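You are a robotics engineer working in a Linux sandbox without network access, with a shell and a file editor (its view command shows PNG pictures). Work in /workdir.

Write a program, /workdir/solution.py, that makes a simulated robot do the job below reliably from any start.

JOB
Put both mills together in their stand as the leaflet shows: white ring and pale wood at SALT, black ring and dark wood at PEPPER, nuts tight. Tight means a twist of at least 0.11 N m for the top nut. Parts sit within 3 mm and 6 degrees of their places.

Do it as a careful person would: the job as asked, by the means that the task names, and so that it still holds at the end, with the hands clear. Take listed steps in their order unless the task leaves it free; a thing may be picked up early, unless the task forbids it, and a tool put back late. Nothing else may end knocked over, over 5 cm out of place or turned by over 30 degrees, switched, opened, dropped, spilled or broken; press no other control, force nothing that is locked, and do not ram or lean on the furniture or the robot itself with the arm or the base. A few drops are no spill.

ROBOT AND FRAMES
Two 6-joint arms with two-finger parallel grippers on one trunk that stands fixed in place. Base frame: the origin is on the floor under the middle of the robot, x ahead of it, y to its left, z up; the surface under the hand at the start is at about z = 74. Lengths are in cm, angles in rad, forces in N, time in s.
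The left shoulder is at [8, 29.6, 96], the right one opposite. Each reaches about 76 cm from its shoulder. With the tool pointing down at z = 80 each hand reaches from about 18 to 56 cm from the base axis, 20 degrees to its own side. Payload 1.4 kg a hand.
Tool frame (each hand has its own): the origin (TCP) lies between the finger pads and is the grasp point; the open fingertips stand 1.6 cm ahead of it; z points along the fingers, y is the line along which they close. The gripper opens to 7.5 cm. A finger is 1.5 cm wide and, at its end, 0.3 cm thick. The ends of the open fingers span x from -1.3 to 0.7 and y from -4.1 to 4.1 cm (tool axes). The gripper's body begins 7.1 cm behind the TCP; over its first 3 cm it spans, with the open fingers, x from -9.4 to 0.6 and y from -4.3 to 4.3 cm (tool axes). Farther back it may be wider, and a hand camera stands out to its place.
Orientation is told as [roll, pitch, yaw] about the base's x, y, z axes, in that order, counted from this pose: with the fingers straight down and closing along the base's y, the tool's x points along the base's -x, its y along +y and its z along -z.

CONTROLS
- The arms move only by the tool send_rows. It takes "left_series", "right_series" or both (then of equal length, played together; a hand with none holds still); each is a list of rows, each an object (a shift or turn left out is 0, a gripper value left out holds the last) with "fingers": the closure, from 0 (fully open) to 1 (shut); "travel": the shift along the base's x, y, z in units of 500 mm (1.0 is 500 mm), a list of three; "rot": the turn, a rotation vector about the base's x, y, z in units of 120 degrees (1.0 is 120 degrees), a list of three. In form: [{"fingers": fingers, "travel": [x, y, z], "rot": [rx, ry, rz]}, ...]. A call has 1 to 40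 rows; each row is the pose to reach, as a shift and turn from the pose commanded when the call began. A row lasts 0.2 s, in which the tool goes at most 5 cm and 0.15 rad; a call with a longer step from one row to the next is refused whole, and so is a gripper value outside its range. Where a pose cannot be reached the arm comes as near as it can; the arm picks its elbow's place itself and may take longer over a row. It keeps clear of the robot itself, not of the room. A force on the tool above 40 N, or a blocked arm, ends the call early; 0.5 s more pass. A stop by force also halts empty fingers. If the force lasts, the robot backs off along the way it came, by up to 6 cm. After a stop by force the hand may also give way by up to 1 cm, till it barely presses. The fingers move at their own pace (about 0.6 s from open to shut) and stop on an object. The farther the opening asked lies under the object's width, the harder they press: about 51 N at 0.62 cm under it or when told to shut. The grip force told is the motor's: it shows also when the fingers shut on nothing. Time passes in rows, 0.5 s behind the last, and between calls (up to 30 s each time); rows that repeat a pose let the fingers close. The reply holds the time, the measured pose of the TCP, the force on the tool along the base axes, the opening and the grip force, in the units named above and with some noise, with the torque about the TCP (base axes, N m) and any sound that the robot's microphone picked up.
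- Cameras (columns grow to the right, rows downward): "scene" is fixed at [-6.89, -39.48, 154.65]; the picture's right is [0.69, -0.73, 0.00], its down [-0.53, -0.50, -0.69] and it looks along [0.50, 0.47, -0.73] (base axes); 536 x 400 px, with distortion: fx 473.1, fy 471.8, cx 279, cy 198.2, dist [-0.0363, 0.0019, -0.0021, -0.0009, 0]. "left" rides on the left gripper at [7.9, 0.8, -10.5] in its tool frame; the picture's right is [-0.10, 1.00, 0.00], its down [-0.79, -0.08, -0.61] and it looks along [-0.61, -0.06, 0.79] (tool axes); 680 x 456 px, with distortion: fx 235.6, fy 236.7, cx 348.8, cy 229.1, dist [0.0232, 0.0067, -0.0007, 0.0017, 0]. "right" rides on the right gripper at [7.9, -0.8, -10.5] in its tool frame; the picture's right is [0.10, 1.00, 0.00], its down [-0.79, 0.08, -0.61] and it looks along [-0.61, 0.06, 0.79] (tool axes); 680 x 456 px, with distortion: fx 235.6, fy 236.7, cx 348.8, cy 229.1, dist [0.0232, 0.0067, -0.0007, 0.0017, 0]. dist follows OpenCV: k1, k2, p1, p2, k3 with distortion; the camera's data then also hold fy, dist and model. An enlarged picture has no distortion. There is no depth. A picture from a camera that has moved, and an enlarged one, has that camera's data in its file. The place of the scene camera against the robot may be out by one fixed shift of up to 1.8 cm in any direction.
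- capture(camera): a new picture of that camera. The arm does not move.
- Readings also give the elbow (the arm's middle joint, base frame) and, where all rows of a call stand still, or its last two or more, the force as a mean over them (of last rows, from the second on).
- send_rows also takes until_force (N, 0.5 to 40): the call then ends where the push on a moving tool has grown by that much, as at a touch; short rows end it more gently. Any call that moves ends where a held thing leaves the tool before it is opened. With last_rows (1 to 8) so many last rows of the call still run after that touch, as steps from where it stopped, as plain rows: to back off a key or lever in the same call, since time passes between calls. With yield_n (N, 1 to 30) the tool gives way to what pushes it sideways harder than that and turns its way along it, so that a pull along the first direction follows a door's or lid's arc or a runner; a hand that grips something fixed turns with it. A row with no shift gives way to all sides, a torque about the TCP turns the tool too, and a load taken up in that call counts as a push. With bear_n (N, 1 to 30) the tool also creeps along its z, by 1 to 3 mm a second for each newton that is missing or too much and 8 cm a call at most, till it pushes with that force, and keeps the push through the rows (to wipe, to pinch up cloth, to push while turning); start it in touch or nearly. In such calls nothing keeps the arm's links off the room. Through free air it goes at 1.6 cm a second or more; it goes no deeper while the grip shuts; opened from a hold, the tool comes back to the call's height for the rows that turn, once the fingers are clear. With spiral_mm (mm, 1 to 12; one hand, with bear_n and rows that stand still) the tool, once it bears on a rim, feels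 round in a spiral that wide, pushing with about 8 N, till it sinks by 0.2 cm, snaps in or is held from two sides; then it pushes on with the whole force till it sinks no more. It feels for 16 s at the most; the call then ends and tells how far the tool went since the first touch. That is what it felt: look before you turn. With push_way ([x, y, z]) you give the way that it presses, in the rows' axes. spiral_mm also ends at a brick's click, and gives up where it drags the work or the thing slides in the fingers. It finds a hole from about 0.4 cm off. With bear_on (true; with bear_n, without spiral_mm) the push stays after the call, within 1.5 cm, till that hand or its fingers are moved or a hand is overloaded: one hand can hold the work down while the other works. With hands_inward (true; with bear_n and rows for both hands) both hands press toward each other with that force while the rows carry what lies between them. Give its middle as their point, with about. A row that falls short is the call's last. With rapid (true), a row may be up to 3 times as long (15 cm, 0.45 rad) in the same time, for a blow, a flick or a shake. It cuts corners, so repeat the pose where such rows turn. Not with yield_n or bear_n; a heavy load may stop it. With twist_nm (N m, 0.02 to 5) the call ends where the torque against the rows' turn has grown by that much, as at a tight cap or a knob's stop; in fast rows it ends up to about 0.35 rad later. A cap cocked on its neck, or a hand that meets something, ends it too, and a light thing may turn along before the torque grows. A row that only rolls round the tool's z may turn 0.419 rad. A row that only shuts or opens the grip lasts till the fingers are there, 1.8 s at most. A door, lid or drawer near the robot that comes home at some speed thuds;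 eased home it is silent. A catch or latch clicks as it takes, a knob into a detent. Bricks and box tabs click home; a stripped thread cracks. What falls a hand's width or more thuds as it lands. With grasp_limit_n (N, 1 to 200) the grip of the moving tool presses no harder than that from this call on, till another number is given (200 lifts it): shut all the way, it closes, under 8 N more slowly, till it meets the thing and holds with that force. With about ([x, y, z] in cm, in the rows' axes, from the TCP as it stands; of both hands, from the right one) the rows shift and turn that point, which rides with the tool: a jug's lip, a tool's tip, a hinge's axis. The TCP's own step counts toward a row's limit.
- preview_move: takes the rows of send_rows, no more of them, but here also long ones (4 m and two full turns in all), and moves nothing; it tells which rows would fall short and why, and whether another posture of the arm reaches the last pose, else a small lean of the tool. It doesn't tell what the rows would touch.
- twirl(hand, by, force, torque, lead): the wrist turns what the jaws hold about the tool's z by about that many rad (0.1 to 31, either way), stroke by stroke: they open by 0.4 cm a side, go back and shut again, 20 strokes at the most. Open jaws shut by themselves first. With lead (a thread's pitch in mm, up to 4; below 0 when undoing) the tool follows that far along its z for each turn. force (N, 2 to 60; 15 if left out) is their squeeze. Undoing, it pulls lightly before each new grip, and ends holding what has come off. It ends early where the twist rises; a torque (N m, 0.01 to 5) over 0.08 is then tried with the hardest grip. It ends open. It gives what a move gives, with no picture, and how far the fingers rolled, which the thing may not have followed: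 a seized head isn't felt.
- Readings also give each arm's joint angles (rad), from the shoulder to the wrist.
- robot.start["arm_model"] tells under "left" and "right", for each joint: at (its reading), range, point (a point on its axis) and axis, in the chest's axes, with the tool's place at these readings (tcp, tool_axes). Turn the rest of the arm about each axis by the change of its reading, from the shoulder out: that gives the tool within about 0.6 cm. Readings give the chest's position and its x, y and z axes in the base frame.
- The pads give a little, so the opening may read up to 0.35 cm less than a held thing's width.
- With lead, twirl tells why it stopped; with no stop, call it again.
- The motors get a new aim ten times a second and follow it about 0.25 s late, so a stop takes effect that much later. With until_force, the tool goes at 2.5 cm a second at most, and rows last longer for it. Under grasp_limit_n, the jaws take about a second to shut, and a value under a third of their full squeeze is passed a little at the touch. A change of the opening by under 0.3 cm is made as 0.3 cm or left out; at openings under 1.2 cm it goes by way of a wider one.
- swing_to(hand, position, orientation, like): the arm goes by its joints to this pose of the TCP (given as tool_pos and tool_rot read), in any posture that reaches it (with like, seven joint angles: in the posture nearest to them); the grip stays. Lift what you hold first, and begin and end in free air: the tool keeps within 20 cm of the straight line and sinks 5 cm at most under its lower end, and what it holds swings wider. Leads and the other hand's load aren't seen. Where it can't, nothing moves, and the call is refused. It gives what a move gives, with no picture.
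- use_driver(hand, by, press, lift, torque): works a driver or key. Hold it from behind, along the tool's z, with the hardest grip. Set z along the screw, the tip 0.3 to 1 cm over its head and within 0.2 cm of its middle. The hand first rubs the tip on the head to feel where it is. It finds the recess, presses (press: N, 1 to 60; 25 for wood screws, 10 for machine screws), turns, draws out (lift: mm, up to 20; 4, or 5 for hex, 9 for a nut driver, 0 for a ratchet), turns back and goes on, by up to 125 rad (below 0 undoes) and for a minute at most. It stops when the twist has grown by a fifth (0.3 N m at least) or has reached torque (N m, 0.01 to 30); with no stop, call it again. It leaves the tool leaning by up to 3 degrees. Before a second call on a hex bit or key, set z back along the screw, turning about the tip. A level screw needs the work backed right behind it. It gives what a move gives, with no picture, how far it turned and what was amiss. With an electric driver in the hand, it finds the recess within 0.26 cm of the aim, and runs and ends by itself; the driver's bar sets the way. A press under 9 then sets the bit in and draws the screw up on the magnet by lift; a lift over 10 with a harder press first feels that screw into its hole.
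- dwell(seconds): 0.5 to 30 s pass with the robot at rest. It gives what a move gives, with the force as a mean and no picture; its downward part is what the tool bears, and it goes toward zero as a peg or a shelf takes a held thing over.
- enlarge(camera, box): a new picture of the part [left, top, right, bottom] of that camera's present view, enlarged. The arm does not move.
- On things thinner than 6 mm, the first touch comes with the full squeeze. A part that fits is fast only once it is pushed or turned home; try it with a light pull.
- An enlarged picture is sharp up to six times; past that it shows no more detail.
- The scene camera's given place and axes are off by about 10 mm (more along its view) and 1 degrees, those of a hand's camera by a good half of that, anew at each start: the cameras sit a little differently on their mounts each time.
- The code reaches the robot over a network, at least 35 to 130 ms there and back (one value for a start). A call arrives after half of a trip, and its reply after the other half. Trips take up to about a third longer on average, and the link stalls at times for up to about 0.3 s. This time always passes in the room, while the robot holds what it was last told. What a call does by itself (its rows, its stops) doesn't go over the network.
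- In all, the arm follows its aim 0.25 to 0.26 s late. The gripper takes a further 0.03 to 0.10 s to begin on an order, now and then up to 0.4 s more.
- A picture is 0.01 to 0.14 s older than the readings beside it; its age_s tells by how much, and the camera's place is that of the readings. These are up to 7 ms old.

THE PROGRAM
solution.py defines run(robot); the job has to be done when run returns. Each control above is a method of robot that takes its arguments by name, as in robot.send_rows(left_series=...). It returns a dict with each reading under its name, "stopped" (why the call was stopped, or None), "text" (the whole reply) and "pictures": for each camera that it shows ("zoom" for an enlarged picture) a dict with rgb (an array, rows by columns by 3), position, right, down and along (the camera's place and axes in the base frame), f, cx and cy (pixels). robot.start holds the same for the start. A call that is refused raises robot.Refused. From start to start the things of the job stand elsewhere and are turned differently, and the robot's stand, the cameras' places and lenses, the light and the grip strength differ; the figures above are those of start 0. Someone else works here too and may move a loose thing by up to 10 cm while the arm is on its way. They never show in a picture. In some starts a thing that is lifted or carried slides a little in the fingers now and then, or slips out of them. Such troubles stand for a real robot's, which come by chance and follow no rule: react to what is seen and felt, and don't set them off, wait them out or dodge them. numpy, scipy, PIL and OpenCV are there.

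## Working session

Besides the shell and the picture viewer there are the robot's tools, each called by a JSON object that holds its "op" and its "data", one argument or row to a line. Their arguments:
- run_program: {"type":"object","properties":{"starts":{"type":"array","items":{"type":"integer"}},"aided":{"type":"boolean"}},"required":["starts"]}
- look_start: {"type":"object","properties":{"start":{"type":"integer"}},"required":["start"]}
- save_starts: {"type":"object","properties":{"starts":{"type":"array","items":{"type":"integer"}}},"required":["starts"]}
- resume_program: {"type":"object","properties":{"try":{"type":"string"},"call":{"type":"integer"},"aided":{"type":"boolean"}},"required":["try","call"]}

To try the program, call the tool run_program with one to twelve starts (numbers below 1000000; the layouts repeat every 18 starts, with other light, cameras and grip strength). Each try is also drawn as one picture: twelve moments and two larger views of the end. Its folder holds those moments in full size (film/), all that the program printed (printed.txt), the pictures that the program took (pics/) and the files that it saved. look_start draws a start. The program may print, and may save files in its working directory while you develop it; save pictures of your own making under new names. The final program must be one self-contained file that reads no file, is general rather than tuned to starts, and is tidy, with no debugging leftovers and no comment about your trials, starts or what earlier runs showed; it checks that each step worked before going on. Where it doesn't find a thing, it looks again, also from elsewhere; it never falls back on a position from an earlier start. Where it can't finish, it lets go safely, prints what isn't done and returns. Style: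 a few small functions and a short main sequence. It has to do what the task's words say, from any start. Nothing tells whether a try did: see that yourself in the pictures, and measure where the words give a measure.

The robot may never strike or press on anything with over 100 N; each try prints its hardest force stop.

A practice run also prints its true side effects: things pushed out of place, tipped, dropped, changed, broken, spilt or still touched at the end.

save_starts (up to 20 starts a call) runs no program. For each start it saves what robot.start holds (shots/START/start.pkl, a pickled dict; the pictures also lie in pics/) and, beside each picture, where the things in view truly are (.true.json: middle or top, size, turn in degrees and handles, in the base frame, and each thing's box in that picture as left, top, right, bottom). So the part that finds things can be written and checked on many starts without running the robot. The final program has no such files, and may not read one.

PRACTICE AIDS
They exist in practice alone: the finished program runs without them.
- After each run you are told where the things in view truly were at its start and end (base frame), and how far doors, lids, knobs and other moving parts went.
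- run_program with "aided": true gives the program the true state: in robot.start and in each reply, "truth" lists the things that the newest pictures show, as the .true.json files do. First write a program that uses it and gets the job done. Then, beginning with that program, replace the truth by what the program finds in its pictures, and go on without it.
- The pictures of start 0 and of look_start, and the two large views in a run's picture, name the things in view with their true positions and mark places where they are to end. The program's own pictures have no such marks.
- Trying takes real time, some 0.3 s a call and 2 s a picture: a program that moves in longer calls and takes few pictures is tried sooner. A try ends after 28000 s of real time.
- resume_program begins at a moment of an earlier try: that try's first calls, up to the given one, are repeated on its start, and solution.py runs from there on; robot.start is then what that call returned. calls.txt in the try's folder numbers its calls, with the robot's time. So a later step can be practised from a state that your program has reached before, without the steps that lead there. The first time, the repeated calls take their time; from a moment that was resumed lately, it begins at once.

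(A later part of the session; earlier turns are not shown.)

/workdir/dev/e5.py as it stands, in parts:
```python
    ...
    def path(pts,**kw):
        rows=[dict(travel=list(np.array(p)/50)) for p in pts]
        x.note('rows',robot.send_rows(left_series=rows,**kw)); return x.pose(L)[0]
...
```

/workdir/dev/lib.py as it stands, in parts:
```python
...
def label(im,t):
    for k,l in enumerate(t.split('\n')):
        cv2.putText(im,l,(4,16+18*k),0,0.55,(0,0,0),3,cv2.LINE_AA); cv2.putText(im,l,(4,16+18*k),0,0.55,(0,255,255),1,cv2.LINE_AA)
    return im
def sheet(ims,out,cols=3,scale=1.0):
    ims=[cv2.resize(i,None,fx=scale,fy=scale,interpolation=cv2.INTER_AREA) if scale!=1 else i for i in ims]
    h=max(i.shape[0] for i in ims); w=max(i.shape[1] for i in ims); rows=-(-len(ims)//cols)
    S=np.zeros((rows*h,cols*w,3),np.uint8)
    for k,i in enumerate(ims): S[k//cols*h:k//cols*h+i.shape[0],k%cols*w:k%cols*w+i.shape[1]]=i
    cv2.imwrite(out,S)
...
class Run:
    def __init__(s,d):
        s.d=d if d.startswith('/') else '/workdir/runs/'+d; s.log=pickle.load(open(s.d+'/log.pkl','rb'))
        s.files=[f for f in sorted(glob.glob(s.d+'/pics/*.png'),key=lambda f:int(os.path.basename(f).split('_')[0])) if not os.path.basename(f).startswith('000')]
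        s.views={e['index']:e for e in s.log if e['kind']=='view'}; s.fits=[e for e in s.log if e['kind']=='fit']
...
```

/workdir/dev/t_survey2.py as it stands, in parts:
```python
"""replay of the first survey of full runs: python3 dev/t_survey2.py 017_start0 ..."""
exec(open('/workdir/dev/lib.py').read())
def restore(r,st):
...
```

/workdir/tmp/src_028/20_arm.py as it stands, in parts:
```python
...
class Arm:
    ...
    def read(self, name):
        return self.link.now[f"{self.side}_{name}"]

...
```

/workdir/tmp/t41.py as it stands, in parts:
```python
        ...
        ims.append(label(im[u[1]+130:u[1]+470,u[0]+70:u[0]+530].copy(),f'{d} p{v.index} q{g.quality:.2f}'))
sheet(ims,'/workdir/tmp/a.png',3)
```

{"op": "run_program", "data": {
  "starts": [112,113,114,115,116,117,118,119,120,121,122,123],
  "aided": false
}}

```text
start 112: the program ran to its end; ended at 1359 s after 793 calls; force stops 0; side effects: none; picture: runs/028_start112/film.png
truly, at the start (base frame, cm): mill stand middle [56.9, 5.7, 75.0], turned -90.0 degrees; mill spindle middle [42.8, 35.9, 81.6], turned 163.0 degrees; grinding ring middle [43.7, -11.1, 74.8], turned 70.0 degrees; mill barrel middle [67.1, 34.1, 78.9], turned -117.0 degrees; mill head middle [75.8, -31.8, 76.2], turned 75.0 degrees; mill spindle middle [44.9, -26.4, 81.6], turned 103.0 degrees; grinding ring middle [49.2, 32.6, 74.8], turned -155.0 degrees; mill barrel middle [41.4, 13.9, 78.9], turned -104.0 degrees; mill head middle [49.9, 51.1, 76.2], turned -148.0 degrees; top nut middle [59.3, 20.3, 74.9], turned 115.0 degrees; top nut middle [52.6, -25.6, 74.9], turned -62.0 degrees
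truly, at the end (base frame, cm): mill stand middle [56.9, 5.7, 75.0], turned -90.0 degrees; mill spindle middle [57.5, 11.5, 82.8], turned 178.0 degrees; grinding ring middle [57.4, 11.5, 77.1], turned 79.0 degrees; mill barrel middle [57.5, 11.5, 80.9], turned -166.0 degrees; mill head middle [57.5, 11.5, 87.2], turned 144.0 degrees; mill spindle middle [57.5, -0.1, 82.8], turned 93.0 degrees; grinding ring middle [57.5, -0.2, 77.1], turned 176.0 degrees; mill barrel middle [57.5, -0.2, 80.9], turned -135.0 degrees; mill head middle [57.5, -0.2, 87.2], turned 165.0 degrees; top nut middle [57.5, 11.5, 90.3], turned 172.0 degrees; top nut middle [57.5, -0.1, 90.3], turned -32.0 degrees
The salt mill is together and tight.
The pepper mill is together and tight.

start 113: the program ran to its end; ended at 1361 s after 827 calls; force stops 0; side effects: none; picture: runs/028_start113/film.png
truly, at the start (base frame, cm): mill stand middle [46.3, 6.1, 75.0], turned 168.0 degrees; mill spindle middle [61.5, -6.2, 81.6], turned -88.0 degrees; grinding ring middle [29.7, -2.9, 74.8], turned -74.0 degrees; mill barrel middle [49.9, 39.5, 78.9], turned -132.0 degrees; mill head middle [64.7, 8.9, 76.2], turned -74.0 degrees; mill spindle middle [64.0, -16.7, 81.6], turned -164.0 degrees; grinding ring middle [29.4, 11.7, 74.8], turned 82.0 degrees; mill barrel middle [49.3, -10.7, 78.9], turned -28.0 degrees; mill head middle [49.7, 29.7, 76.2], turned -33.0 degrees; top nut middle [60.2, 31.9, 74.9], turned 139.0 degrees; top nut middle [47.8, -36.1, 74.9], turned 105.0 degrees
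truly, at the end (base frame, cm): mill stand middle [46.3, 6.1, 75.0], turned 168.0 degrees; mill spindle middle [40.5, 6.7, 82.8], turned -103.0 degrees; grinding ring middle [51.9, 4.3, 77.1], turned -76.0 degrees; mill barrel middle [51.9, 4.3, 80.9], turned 154.0 degrees; mill spindle middle [51.8, 4.3, 82.8], turned 167.0 degrees; grinding ring middle [40.5, 6.8, 77.1], turned 53.0 degrees; mill barrel middle [40.6, 6.8, 80.9], turned -4.0 degrees; mill head middle [40.6, 6.7, 87.2], turned -69.0 degrees; top nut middle [51.8, 4.3, 90.3], turned 49.0 degrees; top nut middle [40.5, 6.7, 90.3], turned 170.0 degrees
Looking again: the ring is not where it was.
The salt mill is together and tight.
The pepper mill is together and tight.

start 114: the program ran to its end; ended at 1393 s after 850 calls; force stops 0; side effects: none; picture: runs/028_start114/film.png
truly, at the start (base frame, cm): mill stand middle [53.1, 3.9, 75.0], turned 9.0 degrees; mill spindle middle [66.6, -9.6, 81.6], turned -64.0 degrees; grinding ring middle [28.9, 1.6, 74.8], turned -1.0 degrees; mill barrel middle [50.5, 43.2, 78.9], turned -43.0 degrees; mill head middle [63.8, -34.7, 76.2], turned 70.0 degrees; mill spindle middle [33.2, 11.4, 81.6], turned -158.0 degrees; grinding ring middle [48.7, 20.3, 74.8], turned 85.0 degrees; mill barrel middle [63.9, -22.5, 78.9], turned 42.0 degrees; mill head middle [40.1, 20.6, 76.2], turned 123.0 degrees; top nut middle [58.6, 34.2, 74.9], turned 163.0 degrees; top nut middle [52.8, -13.1, 74.9], turned 80.0 degrees
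truly, at the end (base frame, cm): mill stand middle [53.1, 3.9, 75.0], turned 9.0 degrees; grinding ring middle [47.4, 3.6, 77.1], turned -28.0 degrees; mill barrel middle [47.4, 3.7, 80.9], turned -82.0 degrees; mill head middle [47.3, 3.6, 87.2], turned 124.0 degrees; mill spindle middle [47.3, 3.6, 82.8], turned -170.0 degrees; grinding ring middle [58.7, 5.5, 77.1], turned 75.0 degrees; mill barrel middle [58.7, 5.5, 80.9], turned 94.0 degrees; mill head middle [58.7, 5.4, 87.2], turned 116.0 degrees; top nut middle [47.3, 3.6, 90.3], turned 115.0 degrees; top nut middle [58.7, 5.4, 90.3], turned 77.0 degrees
Looking again: the left arm was stopped (stopped in row 6 (left hand): the held thing left the tool; the commanded pose is now the measured one).
The salt mill is together and tight.
The pepper mill is together and tight.

start 115: the program ran to its end; ended at 1267 s after 747 calls; force stops 0; side effects: none; picture: runs/028_start115/film.png
truly, at the start (base frame, cm): mill stand middle [54.7, 6.5, 75.0], turned -93.0 degrees; mill spindle middle [38.6, 12.5, 81.6], turned 9.0 degrees; grinding ring middle [31.3, -11.0, 74.8], turned -37.0 degrees; mill barrel middle [67.2, 17.3, 78.9], turned -67.0 degrees; mill head middle [50.6, -31.7, 76.2], turned 72.0 degrees; mill spindle middle [29.6, -21.2, 81.6], turned -24.0 degrees; grinding ring middle [52.0, 24.4, 74.8], turned -25.0 degrees; mill barrel middle [68.1, -4.0, 78.9], turned -44.0 degrees; mill head middle [50.0, 34.6, 76.2], turned 128.0 degrees; top nut middle [68.0, 24.3, 74.9], turned 172.0 degrees; top nut middle [58.6, -17.6, 74.9], turned -153.0 degrees
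truly, at the end (base frame, cm): mill stand middle [54.7, 6.5, 75.0], turned -93.0 degrees; mill spindle middle [55.7, 12.2, 82.8], turned 0.0 degrees; mill barrel middle [55.7, 12.2, 80.9], turned -63.0 degrees; mill head middle [55.6, 12.3, 87.2], turned 123.0 degrees; mill barrel middle [54.9, 0.7, 80.9], turned -31.0 degrees; mill head middle [54.9, 0.7, 87.2], turned 92.0 degrees; top nut middle [55.7, 12.2, 90.3], turned 163.0 degrees; top nut middle [55.0, 0.7, 90.3], turned -127.0 degrees
The salt mill is together and tight.
The pepper mill is together and tight.

start 116: the program ran to its end; ended at 1607 s after 979 calls; force stops 0; side effects: none; picture: runs/028_start116/film.png
truly, at the start (base frame, cm): mill stand middle [54.0, 2.2, 75.0], turned -41.0 degrees; mill spindle middle [49.3, 18.1, 81.6], turned 61.0 degrees; grinding ring middle [35.4, -3.1, 74.8], turned -97.0 degrees; mill barrel middle [54.4, 25.9, 78.9], turned 109.0 degrees; mill head middle [34.2, 13.4, 76.2], turned 78.0 degrees; mill spindle middle [64.2, 26.3, 81.6], turned -110.0 degrees; grinding ring middle [26.8, 16.6, 74.8], turned -65.0 degrees; mill barrel middle [54.2, -31.8, 78.9], turned -160.0 degrees; mill head middle [43.0, 37.1, 76.2], turned 151.0 degrees; top nut middle [70.5, 38.7, 74.9], turned -10.0 degrees; top nut middle [59.0, -18.7, 74.9], turned -114.0 degrees
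truly, at the end (base frame, cm): mill stand middle [54.0, 2.1, 75.0], turned -41.0 degrees; mill spindle middle [50.0, 6.4, 82.8], turned 52.0 degrees; grinding ring middle [50.0, 6.4, 77.1], turned -98.0 degrees; mill barrel middle [50.0, 6.4, 80.9], turned 85.0 degrees; mill head middle [49.9, 6.4, 87.2], turned 92.0 degrees; grinding ring middle [58.8, -1.3, 77.1], turned 12.0 degrees; mill barrel middle [58.9, -1.3, 80.9], turned -135.0 degrees; mill head middle [58.8, -1.2, 87.2], turned 118.0 degrees; top nut middle [50.0, 6.4, 90.3], turned -60.0 degrees; top nut middle [58.7, -1.2, 90.3], turned -109.0 degrees
Looking again: the barrel is not where it was.
Looking again: the right arm was stopped (stopped in row 1 (right hand): the held thing left the tool; the commanded pose is now the measured one).
The salt mill is together and tight.
The pepper mill is together and tight.

start 117: the program ran to its end; ended at 1441 s after 848 calls; force stops 0; side effects: none; picture: runs/028_start117/film.png
truly, at the start (base frame, cm): mill stand middle [50.5, 11.2, 75.0], turned -89.0 degrees; mill spindle middle [35.8, 26.9, 81.6], turned -131.0 degrees; grinding ring middle [42.3, -8.4, 74.8], turned 77.0 degrees; mill barrel middle [64.2, 11.3, 78.9], turned -146.0 degrees; mill head middle [67.9, -7.3, 76.2], turned 72.0 degrees; mill spindle middle [52.9, -11.7, 81.6], turned 160.0 degrees; grinding ring middle [55.7, 33.4, 74.8], turned 25.0 degrees; mill barrel middle [36.4, 18.9, 78.9], turned 140.0 degrees; mill head middle [43.7, 49.5, 76.2], turned 77.0 degrees; top nut middle [44.6, 25.9, 74.9], turned -134.0 degrees; top nut middle [70.3, 2.6, 74.9], turned -80.0 degrees
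truly, at the end (base frame, cm): mill stand middle [50.5, 11.2, 75.0], turned -89.0 degrees; mill spindle middle [51.0, 17.1, 82.8], turned -88.0 degrees; grinding ring middle [51.0, 17.1, 77.1], turned 97.0 degrees; mill barrel middle [50.9, 17.2, 80.9], turned 174.0 degrees; mill head middle [51.0, 17.1, 87.2], turned 108.0 degrees; mill spindle middle [51.1, 5.5, 82.8], turned -179.0 degrees; grinding ring middle [51.1, 5.5, 77.1], turned 3.0 degrees; mill barrel middle [51.1, 5.5, 80.9], turned 149.0 degrees; mill head middle [51.1, 5.5, 87.2], turned 25.0 degrees; top nut middle [51.0, 17.1, 90.3], turned -85.0 degrees; top nut middle [51.1, 5.5, 90.3], turned -71.0 degrees
Looking again: the ring is not where it was.
The salt mill is together and tight.
The pepper mill is together and tight.

start 118: the program ran to its end; ended at 1295 s after 754 calls; force stops 0; side effects: none; picture: runs/028_start118/film.png
truly, at the start (base frame, cm): mill stand middle [51.7, 20.1, 75.0], turned -81.0 degrees; mill spindle middle [64.4, 29.0, 81.6], turned -77.0 degrees; grinding ring middle [32.1, 22.2, 74.8], turned 25.0 degrees; mill barrel middle [59.0, 54.3, 78.9], turned -62.0 degrees; mill head middle [47.2, -8.3, 76.2], turned -34.0 degrees; mill spindle middle [33.9, 12.9, 81.6], turned -139.0 degrees; grinding ring middle [31.9, 30.6, 74.8], turned -64.0 degrees; mill barrel middle [57.1, -6.9, 78.9], turned -70.0 degrees; mill head middle [45.3, 42.8, 76.2], turned -20.0 degrees; top nut middle [60.7, 44.3, 74.9], turned -72.0 degrees; top nut middle [64.5, 2.1, 74.9], turned -26.0 degrees
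truly, at the end (base frame, cm): mill stand middle [51.7, 20.1, 75.0], turned -81.0 degrees; mill spindle middle [51.4, 26.0, 82.8], turned -80.0 degrees; grinding ring middle [51.4, 26.0, 77.1], turned 77.0 degrees; mill barrel middle [51.4, 26.0, 80.9], turned -89.0 degrees; mill head middle [51.3, 26.0, 87.2], turned 7.0 degrees; mill spindle middle [53.2, 14.5, 82.8], turned -80.0 degrees; grinding ring middle [53.2, 14.5, 77.1], turned -30.0 degrees; mill barrel middle [53.3, 14.6, 80.9], turned -53.0 degrees; mill head middle [53.2, 14.5, 87.2], turned -56.0 degrees; top nut middle [51.4, 26.0, 90.3], turned -110.0 degrees; top nut middle [53.2, 14.5, 90.3], turned -64.0 degrees
Looking again: the head is not where it was.
The salt mill is together and tight.
The pepper mill is together and tight.

start 119: the program ran to its end; ended at 2999 s after 1416 calls; force stops 0; side effects: none; picture: runs/028_start119/film.png
truly, at the start (base frame, cm): mill stand middle [56.4, 13.1, 75.0], turned -101.0 degrees; mill spindle middle [68.3, 9.2, 81.6], turned 96.0 degrees; grinding ring middle [47.7, -13.9, 74.8], turned -54.0 degrees; mill barrel middle [39.1, 13.3, 78.9], turned -99.0 degrees; mill head middle [55.6, -11.9, 76.2], turned 144.0 degrees; mill spindle middle [67.8, -7.5, 81.6], turned -45.0 degrees; grinding ring middle [57.6, 29.7, 74.8], turned -57.0 degrees; mill barrel middle [43.1, -25.1, 78.9], turned 25.0 degrees; mill head middle [35.9, 41.4, 76.2], turned 93.0 degrees; top nut middle [79.7, 32.4, 74.9], turned 170.0 degrees; top nut middle [56.5, -21.8, 74.9], turned -117.0 degrees
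truly, at the end (base frame, cm): mill stand middle [56.4, 13.1, 75.0], turned -101.0 degrees; mill spindle middle [58.1, 18.7, 82.8], turned 78.0 degrees; grinding ring middle [58.1, 18.7, 77.1], turned -28.0 degrees; mill barrel middle [58.1, 18.7, 80.9], turned -88.0 degrees; mill head middle [58.1, 18.7, 87.2], turned 173.0 degrees; mill spindle middle [55.9, 7.3, 82.8], turned -11.0 degrees; grinding ring middle [55.8, 7.4, 77.1], turned -52.0 degrees; mill barrel middle [57.5, -6.1, 78.9], turned 39.0 degrees; mill head middle [42.8, 5.6, 76.2], turned 25.0 degrees; top nut middle [58.1, 18.7, 90.3], turned 102.0 degrees; top nut middle [61.5, 14.3, 76.9], turned -8.0 degrees
Looking again: the left arm was stopped (stopped in row 6 (left hand): the held thing left the tool; the commanded pose is now the measured one).
Looking again: the nut does not sit right.
Looking again: the nut is out of reach.
Looking again: the nut is out of reach.
Looking again: the nut is out of reach.
Looking again: the nut is out of reach.
Looking again: the nut is out of reach.
Looking again: the nut is out of reach.
Looking again: the nut is out of reach.
Looking again: the nut is out of reach.
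Looking again: the nut is out of reach.
The salt mill is together and tight.
The pepper mill lacks: barrel, head, nut, tightening.

start 120: the program ran to its end; ended at 1296 s after 775 calls; force stops 0; side effects: none; picture: runs/028_start120/film.png
truly, at the start (base frame, cm): mill stand middle [45.0, -3.5, 75.0], turned -1.0 degrees; mill spindle middle [38.8, 18.8, 81.6], turned -36.0 degrees; grinding ring middle [45.4, -22.0, 74.8], turned -95.0 degrees; mill barrel middle [66.3, 10.5, 78.9], turned 12.0 degrees; mill head middle [68.9, -14.4, 76.2], turned 103.0 degrees; mill spindle middle [47.1, -32.0, 81.6], turned -116.0 degrees; grinding ring middle [32.6, 9.1, 74.8], turned -52.0 degrees; mill barrel middle [60.0, -17.1, 78.9], turned -139.0 degrees; mill head middle [58.9, 41.8, 76.2], turned -67.0 degrees; top nut middle [51.1, 22.2, 74.9], turned -27.0 degrees; top nut middle [57.3, -40.1, 74.9], turned 168.0 degrees
truly, at the end (base frame, cm): mill stand middle [45.0, -3.5, 75.0], turned -1.0 degrees; mill spindle middle [39.2, -2.8, 82.8], turned -4.0 degrees; mill barrel middle [39.3, -2.6, 80.9], turned -22.0 degrees; mill head middle [39.2, -2.7, 87.2], turned 122.0 degrees; grinding ring middle [50.7, -3.0, 77.1], turned -55.0 degrees; mill barrel middle [50.7, -3.0, 80.9], turned -95.0 degrees; mill head middle [50.7, -3.0, 87.2], turned -122.0 degrees; top nut middle [50.7, -3.0, 90.3], turned -146.0 degrees
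Looking again: the ring is not where it was.
The salt mill is together and tight.
The pepper mill is together and tight.

start 121: the program ran to its end; ended at 1560 s after 858 calls; force stops 0; side effects: none; picture: runs/028_start121/film.png
truly, at the start (base frame, cm): mill stand middle [46.1, -23.1, 75.0], turned 125.0 degrees; mill spindle middle [40.3, -33.5, 81.6], turned 88.0 degrees; grinding ring middle [28.5, -17.1, 74.8], turned -19.0 degrees; mill barrel middle [66.7, -18.1, 78.9], turned 173.0 degrees; mill head middle [41.6, -49.4, 76.2], turned -112.0 degrees; mill spindle middle [22.7, -45.0, 81.6], turned 54.0 degrees; grinding ring middle [47.4, 1.8, 74.8], turned 100.0 degrees; mill barrel middle [13.6, -56.7, 76.5], turned -174.0 degrees; mill head middle [56.6, -8.6, 76.2], turned -67.0 degrees; top nut middle [78.1, -18.1, 74.9], turned -116.0 degrees; top nut middle [46.8, -62.8, 74.9], turned -135.0 degrees; mills leaflet middle [73.7, -50.4, 87.3], turned -128.0 degrees
truly, at the end (base frame, cm): mill stand middle [46.1, -23.1, 75.0], turned 125.0 degrees; mill spindle middle [48.9, -28.1, 82.8], turned 125.0 degrees; grinding ring middle [48.9, -28.1, 77.1], turned -92.0 degrees; mill barrel middle [48.9, -28.1, 80.9], turned 152.0 degrees; mill head middle [48.8, -28.1, 87.2], turned -95.0 degrees; mill spindle middle [42.4, -18.6, 82.8], turned -146.0 degrees; grinding ring middle [42.3, -18.7, 77.1], turned 77.0 degrees; mill barrel middle [42.3, -18.7, 80.9], turned 123.0 degrees; mill head middle [42.3, -18.7, 87.2], turned -57.0 degrees; top nut middle [42.4, -18.6, 90.3], turned -91.0 degrees; top nut middle [48.9, -28.1, 90.3], turned -116.0 degrees
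Looking again: the left arm was stopped (stopped in row 4 (left hand): the held thing left the tool; the commanded pose is now the measured one).
The salt mill is together and tight.
The pepper mill is together and tight.

start 122: the program ran to its end; ended at 1539 s after 906 calls; force stops 0; side effects: none; picture: runs/028_start122/film.png
truly, at the start (base frame, cm): mill stand middle [59.7, 3.6, 75.0], turned -93.0 degrees; mill spindle middle [50.2, 35.7, 81.6], turned 146.0 degrees; grinding ring middle [46.3, -8.1, 74.8], turned 45.0 degrees; mill barrel middle [57.9, 30.7, 78.9], turned 108.0 degrees; mill head middle [36.8, -24.1, 76.2], turned 133.0 degrees; mill spindle middle [37.5, 10.3, 81.6], turned -143.0 degrees; grinding ring middle [43.9, 21.9, 74.8], turned 102.0 degrees; mill barrel middle [53.9, -21.9, 78.9], turned -18.0 degrees; mill head middle [34.1, 18.8, 76.2], turned -27.0 degrees; top nut middle [45.6, 30.0, 74.9], turned -172.0 degrees; top nut middle [73.7, -7.2, 74.9], turned -147.0 degrees
truly, at the end (base frame, cm): mill stand middle [59.7, 3.6, 75.0], turned -93.0 degrees; mill spindle middle [59.9, -2.2, 82.8], turned 84.0 degrees; grinding ring middle [60.6, 9.4, 77.1], turned 70.0 degrees; mill barrel middle [60.7, 9.4, 80.9], turned 88.0 degrees; mill head middle [60.6, 9.4, 87.2], turned 175.0 degrees; mill spindle middle [60.6, 9.4, 82.8], turned -95.0 degrees; grinding ring middle [59.9, -2.2, 77.1], turned 126.0 degrees; mill barrel middle [59.9, -2.2, 80.9], turned 1.0 degrees; mill head middle [59.9, -2.2, 87.2], turned -62.0 degrees; top nut middle [60.6, 9.4, 90.3], turned -155.0 degrees; top nut middle [59.9, -2.2, 90.3], turned -153.0 degrees
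Looking again: the nut is not where it was.
The salt mill is together and tight.
The pepper mill is together and tight.

start 123: the program ran to its end; ended at 2228 s after 1104 calls; force stops 0; side effects: none; picture: runs/028_start123/film.png
truly, at the start (base frame, cm): mill stand middle [50.4, 3.4, 75.0], turned 173.0 degrees; mill spindle middle [52.6, 25.2, 81.6], turned -103.0 degrees; grinding ring middle [42.9, -12.4, 74.8], turned 152.0 degrees; mill barrel middle [66.9, 21.1, 78.9], turned -99.0 degrees; mill head middle [64.1, -8.3, 76.2], turned 73.0 degrees; mill spindle middle [42.1, -29.1, 81.6], turned -22.0 degrees; grinding ring middle [29.7, 10.6, 74.8], turned 125.0 degrees; mill barrel middle [71.5, -33.6, 78.9], turned -92.0 degrees; mill head middle [49.8, 17.7, 76.2], turned -55.0 degrees; top nut middle [67.7, 41.3, 74.9], turned 159.0 degrees; top nut middle [52.0, -13.9, 74.9], turned -89.0 degrees
truly, at the end (base frame, cm): mill stand middle [50.4, 3.4, 75.0], turned 173.0 degrees; grinding ring middle [56.1, 2.3, 77.1], turned 175.0 degrees; mill barrel middle [56.2, 2.3, 80.9], turned -141.0 degrees; mill head middle [56.2, 2.2, 87.2], turned 46.0 degrees; mill spindle middle [44.6, 3.5, 82.8], turned 84.0 degrees; grinding ring middle [44.7, 3.5, 77.1], turned 96.0 degrees; mill barrel middle [44.8, 3.5, 80.9], turned -41.0 degrees; mill head middle [48.1, 11.4, 76.7], turned 32.0 degrees; top nut middle [67.7, 41.3, 74.9], turned 159.0 degrees; top nut middle [52.0, -13.9, 74.9], turned -89.0 degrees
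Looking again: the head would not go home.
Looking again: the head would not go home.
Looking again: the left arm was stopped (stopped in row 4 (left hand): the held thing left the tool; the commanded pose is now the measured one).
Looking again: the head is not where it was.
Looking again: the head is not where it was.
Looking again: the head is not where it was.
Looking again: the head is not where it was.
Looking again: the head is not where it was.
Looking again: the head is not where it was.
Looking again: the head is not where it was.
Looking again: the head is not where it was.
The salt mill lacks: nut, tightening.
The pepper mill lacks: head, nut, tightening.
```

```bash
cd /workdir; ls runs/028_start119/pics | wc -l; ls runs/028_start123/pics | wc -l
```

```text
1084
922
```

View /workdir/runs/028_start123/film.png

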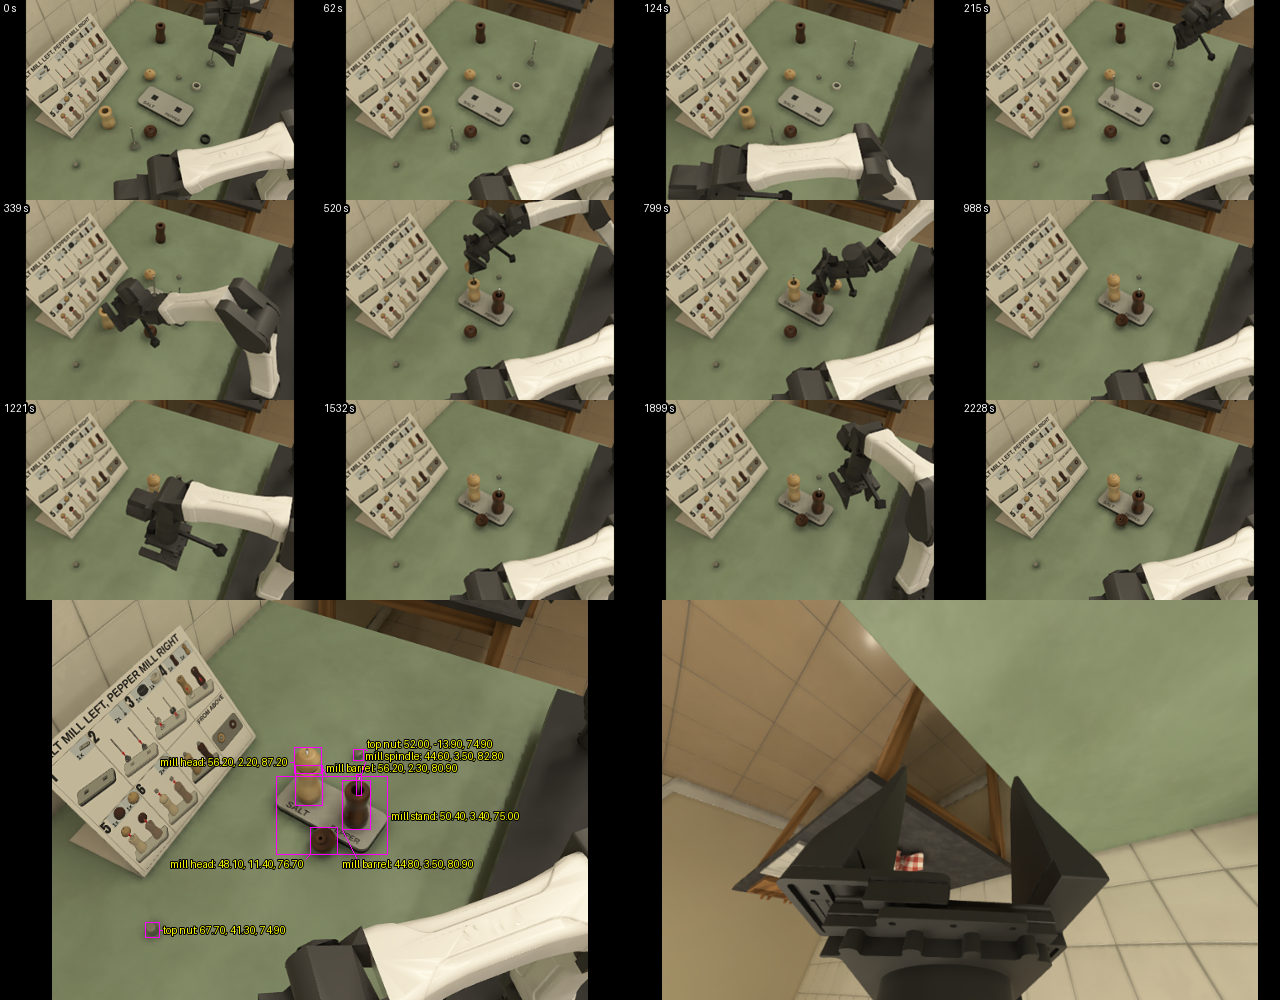

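```bash
cd /workdir && cat > dev/pics.py <<'EOF'
"""python3 dev/pics.py RUN first last [cols scale] : raw pictures of a try (numbers as in the log: the nth picture)"""
exec(open('/workdir/dev/lib.py').read())
d='/workdir/runs/'+sys.argv[1].replace('/','_start')
F=[f for f in sorted(glob.glob(d+'/pics/*.png'),key=lambda f:int(os.path.basename(f).split('_')[0])) if not os.path.basename(f).startswith('000')]
C=[l.split() for l in open(d+'/calls.txt') if 'enlarge' in l or 'capture' in l]
idx=[int(x) for x in sys.argv[2].split(',')] if ',' in sys.argv[2] else range(int(sys.argv[2]),int(sys.argv[3]))
idx=[i%len(F) for i in idx]
sheet([label(cv2.imread(F[i]),f'p{i} call {C[i][0]} t{C[i][1]}') for i in idx],'/workdir/tmp/a.png',int(sys.argv[4]) if len(sys.argv)>4 else 4,float(sys.argv[5]) if len(sys.argv)>5 else .55)
print(len(F),len(C))
EOF
python3 dev/pics.py 028/123 -12 0; awk '$2>2040' runs/028_start123/calls.txt | awk '{printf "%s:%s:%s ", $1,$2,substr($4,1,1)}'
```

```text
458 458
1036:2065.3:s 1037:2066.4:s 1038:2070.0:s 1039:2070.2:e 1040:2072.5:s 1041:2075.8:s 1042:2079.6:s 1043:2079.7:e 1044:2079.9:e 1045:2081.9:s 1046:2082.1:e 1047:2082.2:e 1048:2085.9:s 1049:2086.0:e 1050:2086.2:e 1051:2088.4:s 1052:2088.6:e 1053:2088.7:e 1054:2091.4:s 1055:2091.5:e 1056:2091.7:e 1057:2094.3:s 1058:2094.4:e 1059:2094.6:e 1060:2096.3:s 1061:2100.3:s 1062:2100.5:e 1063:2100.6:e 1064:2102.7:s 1065:2102.8:e 1066:2102.9:e 1067:2105.6:s 1068:2105.8:e 1069:2105.9:e 1070:2108.2:s 1071:2108.3:e 1072:2108.4:e 1073:2111.3:s 1074:2111.4:e 1075:2111.6:e 1076:2114.2:s 1077:2114.4:e 1078:2114.5:e 1079:2117.0:s 1080:2123.0:s 1081:2123.1:e 1082:2129.0:s 1083:2136.2:s 1084:2136.3:e 1085:2143.5:s 1086:2149.3:s 1087:2149.4:e 1088:2155.1:s 1089:2160.5:s 1090:2160.6:e 1091:2167.6:s 1092:2168.6:s 1093:2174.7:s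 1094:2174.8:e 1095:2182.3:s 1096:2182.4:e 1097:2190.8:s 1098:2198.1:s 1099:2198.2:e 1100:2202.5:s 1101:2210.3:s 1102:2210.4:e 1103:2220.8:s 1104:2227.4:s 
```

View /workdir/tmp/a.png

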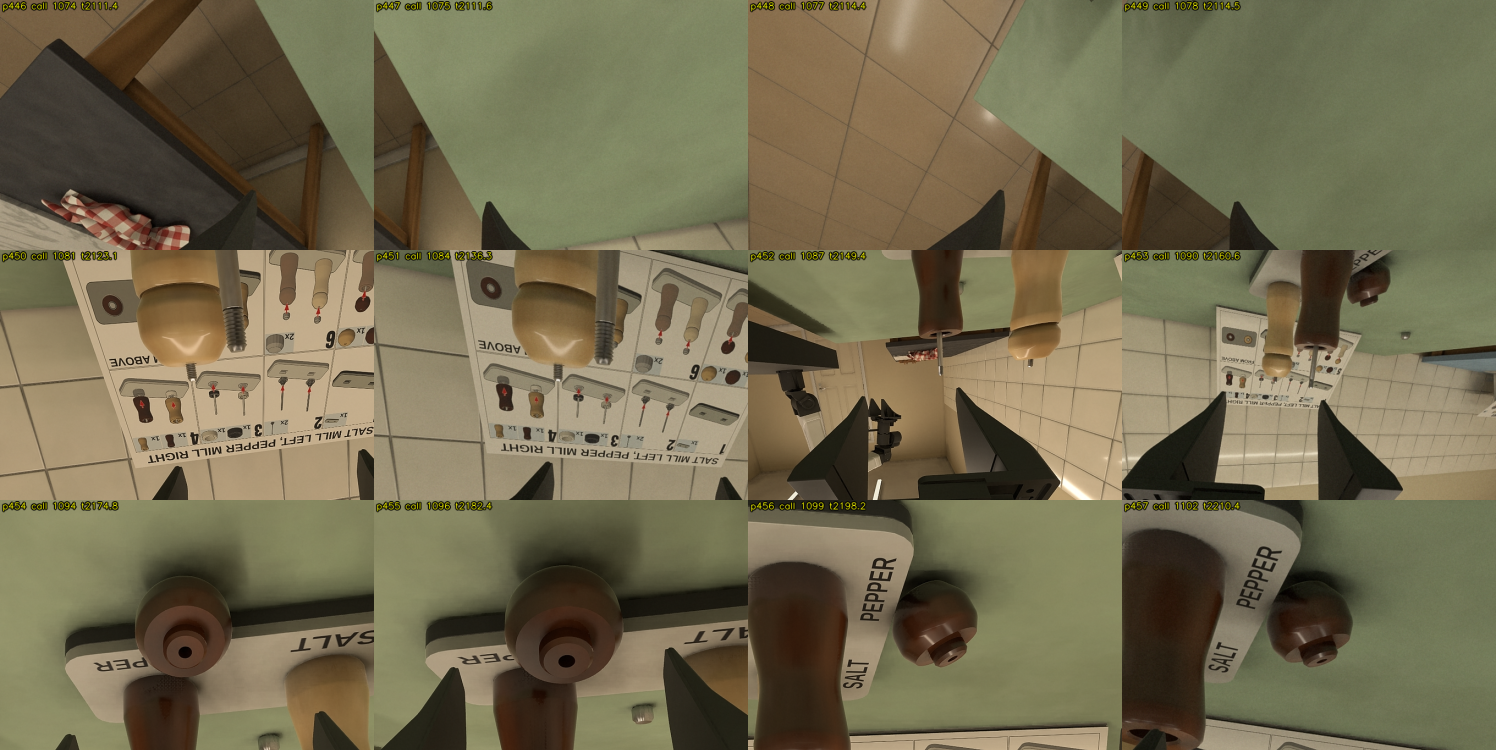

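```bash
cd /workdir && ls && wc -l src/*.py && ls runs | tail -15
```

```text
__pycache__
build.sh
dev
mk.sh
mont.py
pics
runs
shots
solution.py
src
start0
tmp
   139 src/10_geom.py
   214 src/20_arm.py
   185 src/25_shapes.py
   213 src/30_vision.py
    96 src/40_calib.py
   127 src/50_plan.py
    82 src/60_parts.py
   135 src/70_bench.py
   207 src/74_survey.py
   158 src/78_choose.py
   170 src/80_handle.py
   190 src/84_mill.py
   117 src/86_fetch.py
   131 src/90_main.py
  2164 total
025_start111
026_start101
027_start101
028_start112
028_start113
028_start114
028_start115
028_start116
028_start117
028_start118
028_start119
028_start120
028_start121
028_start122
028_start123
```

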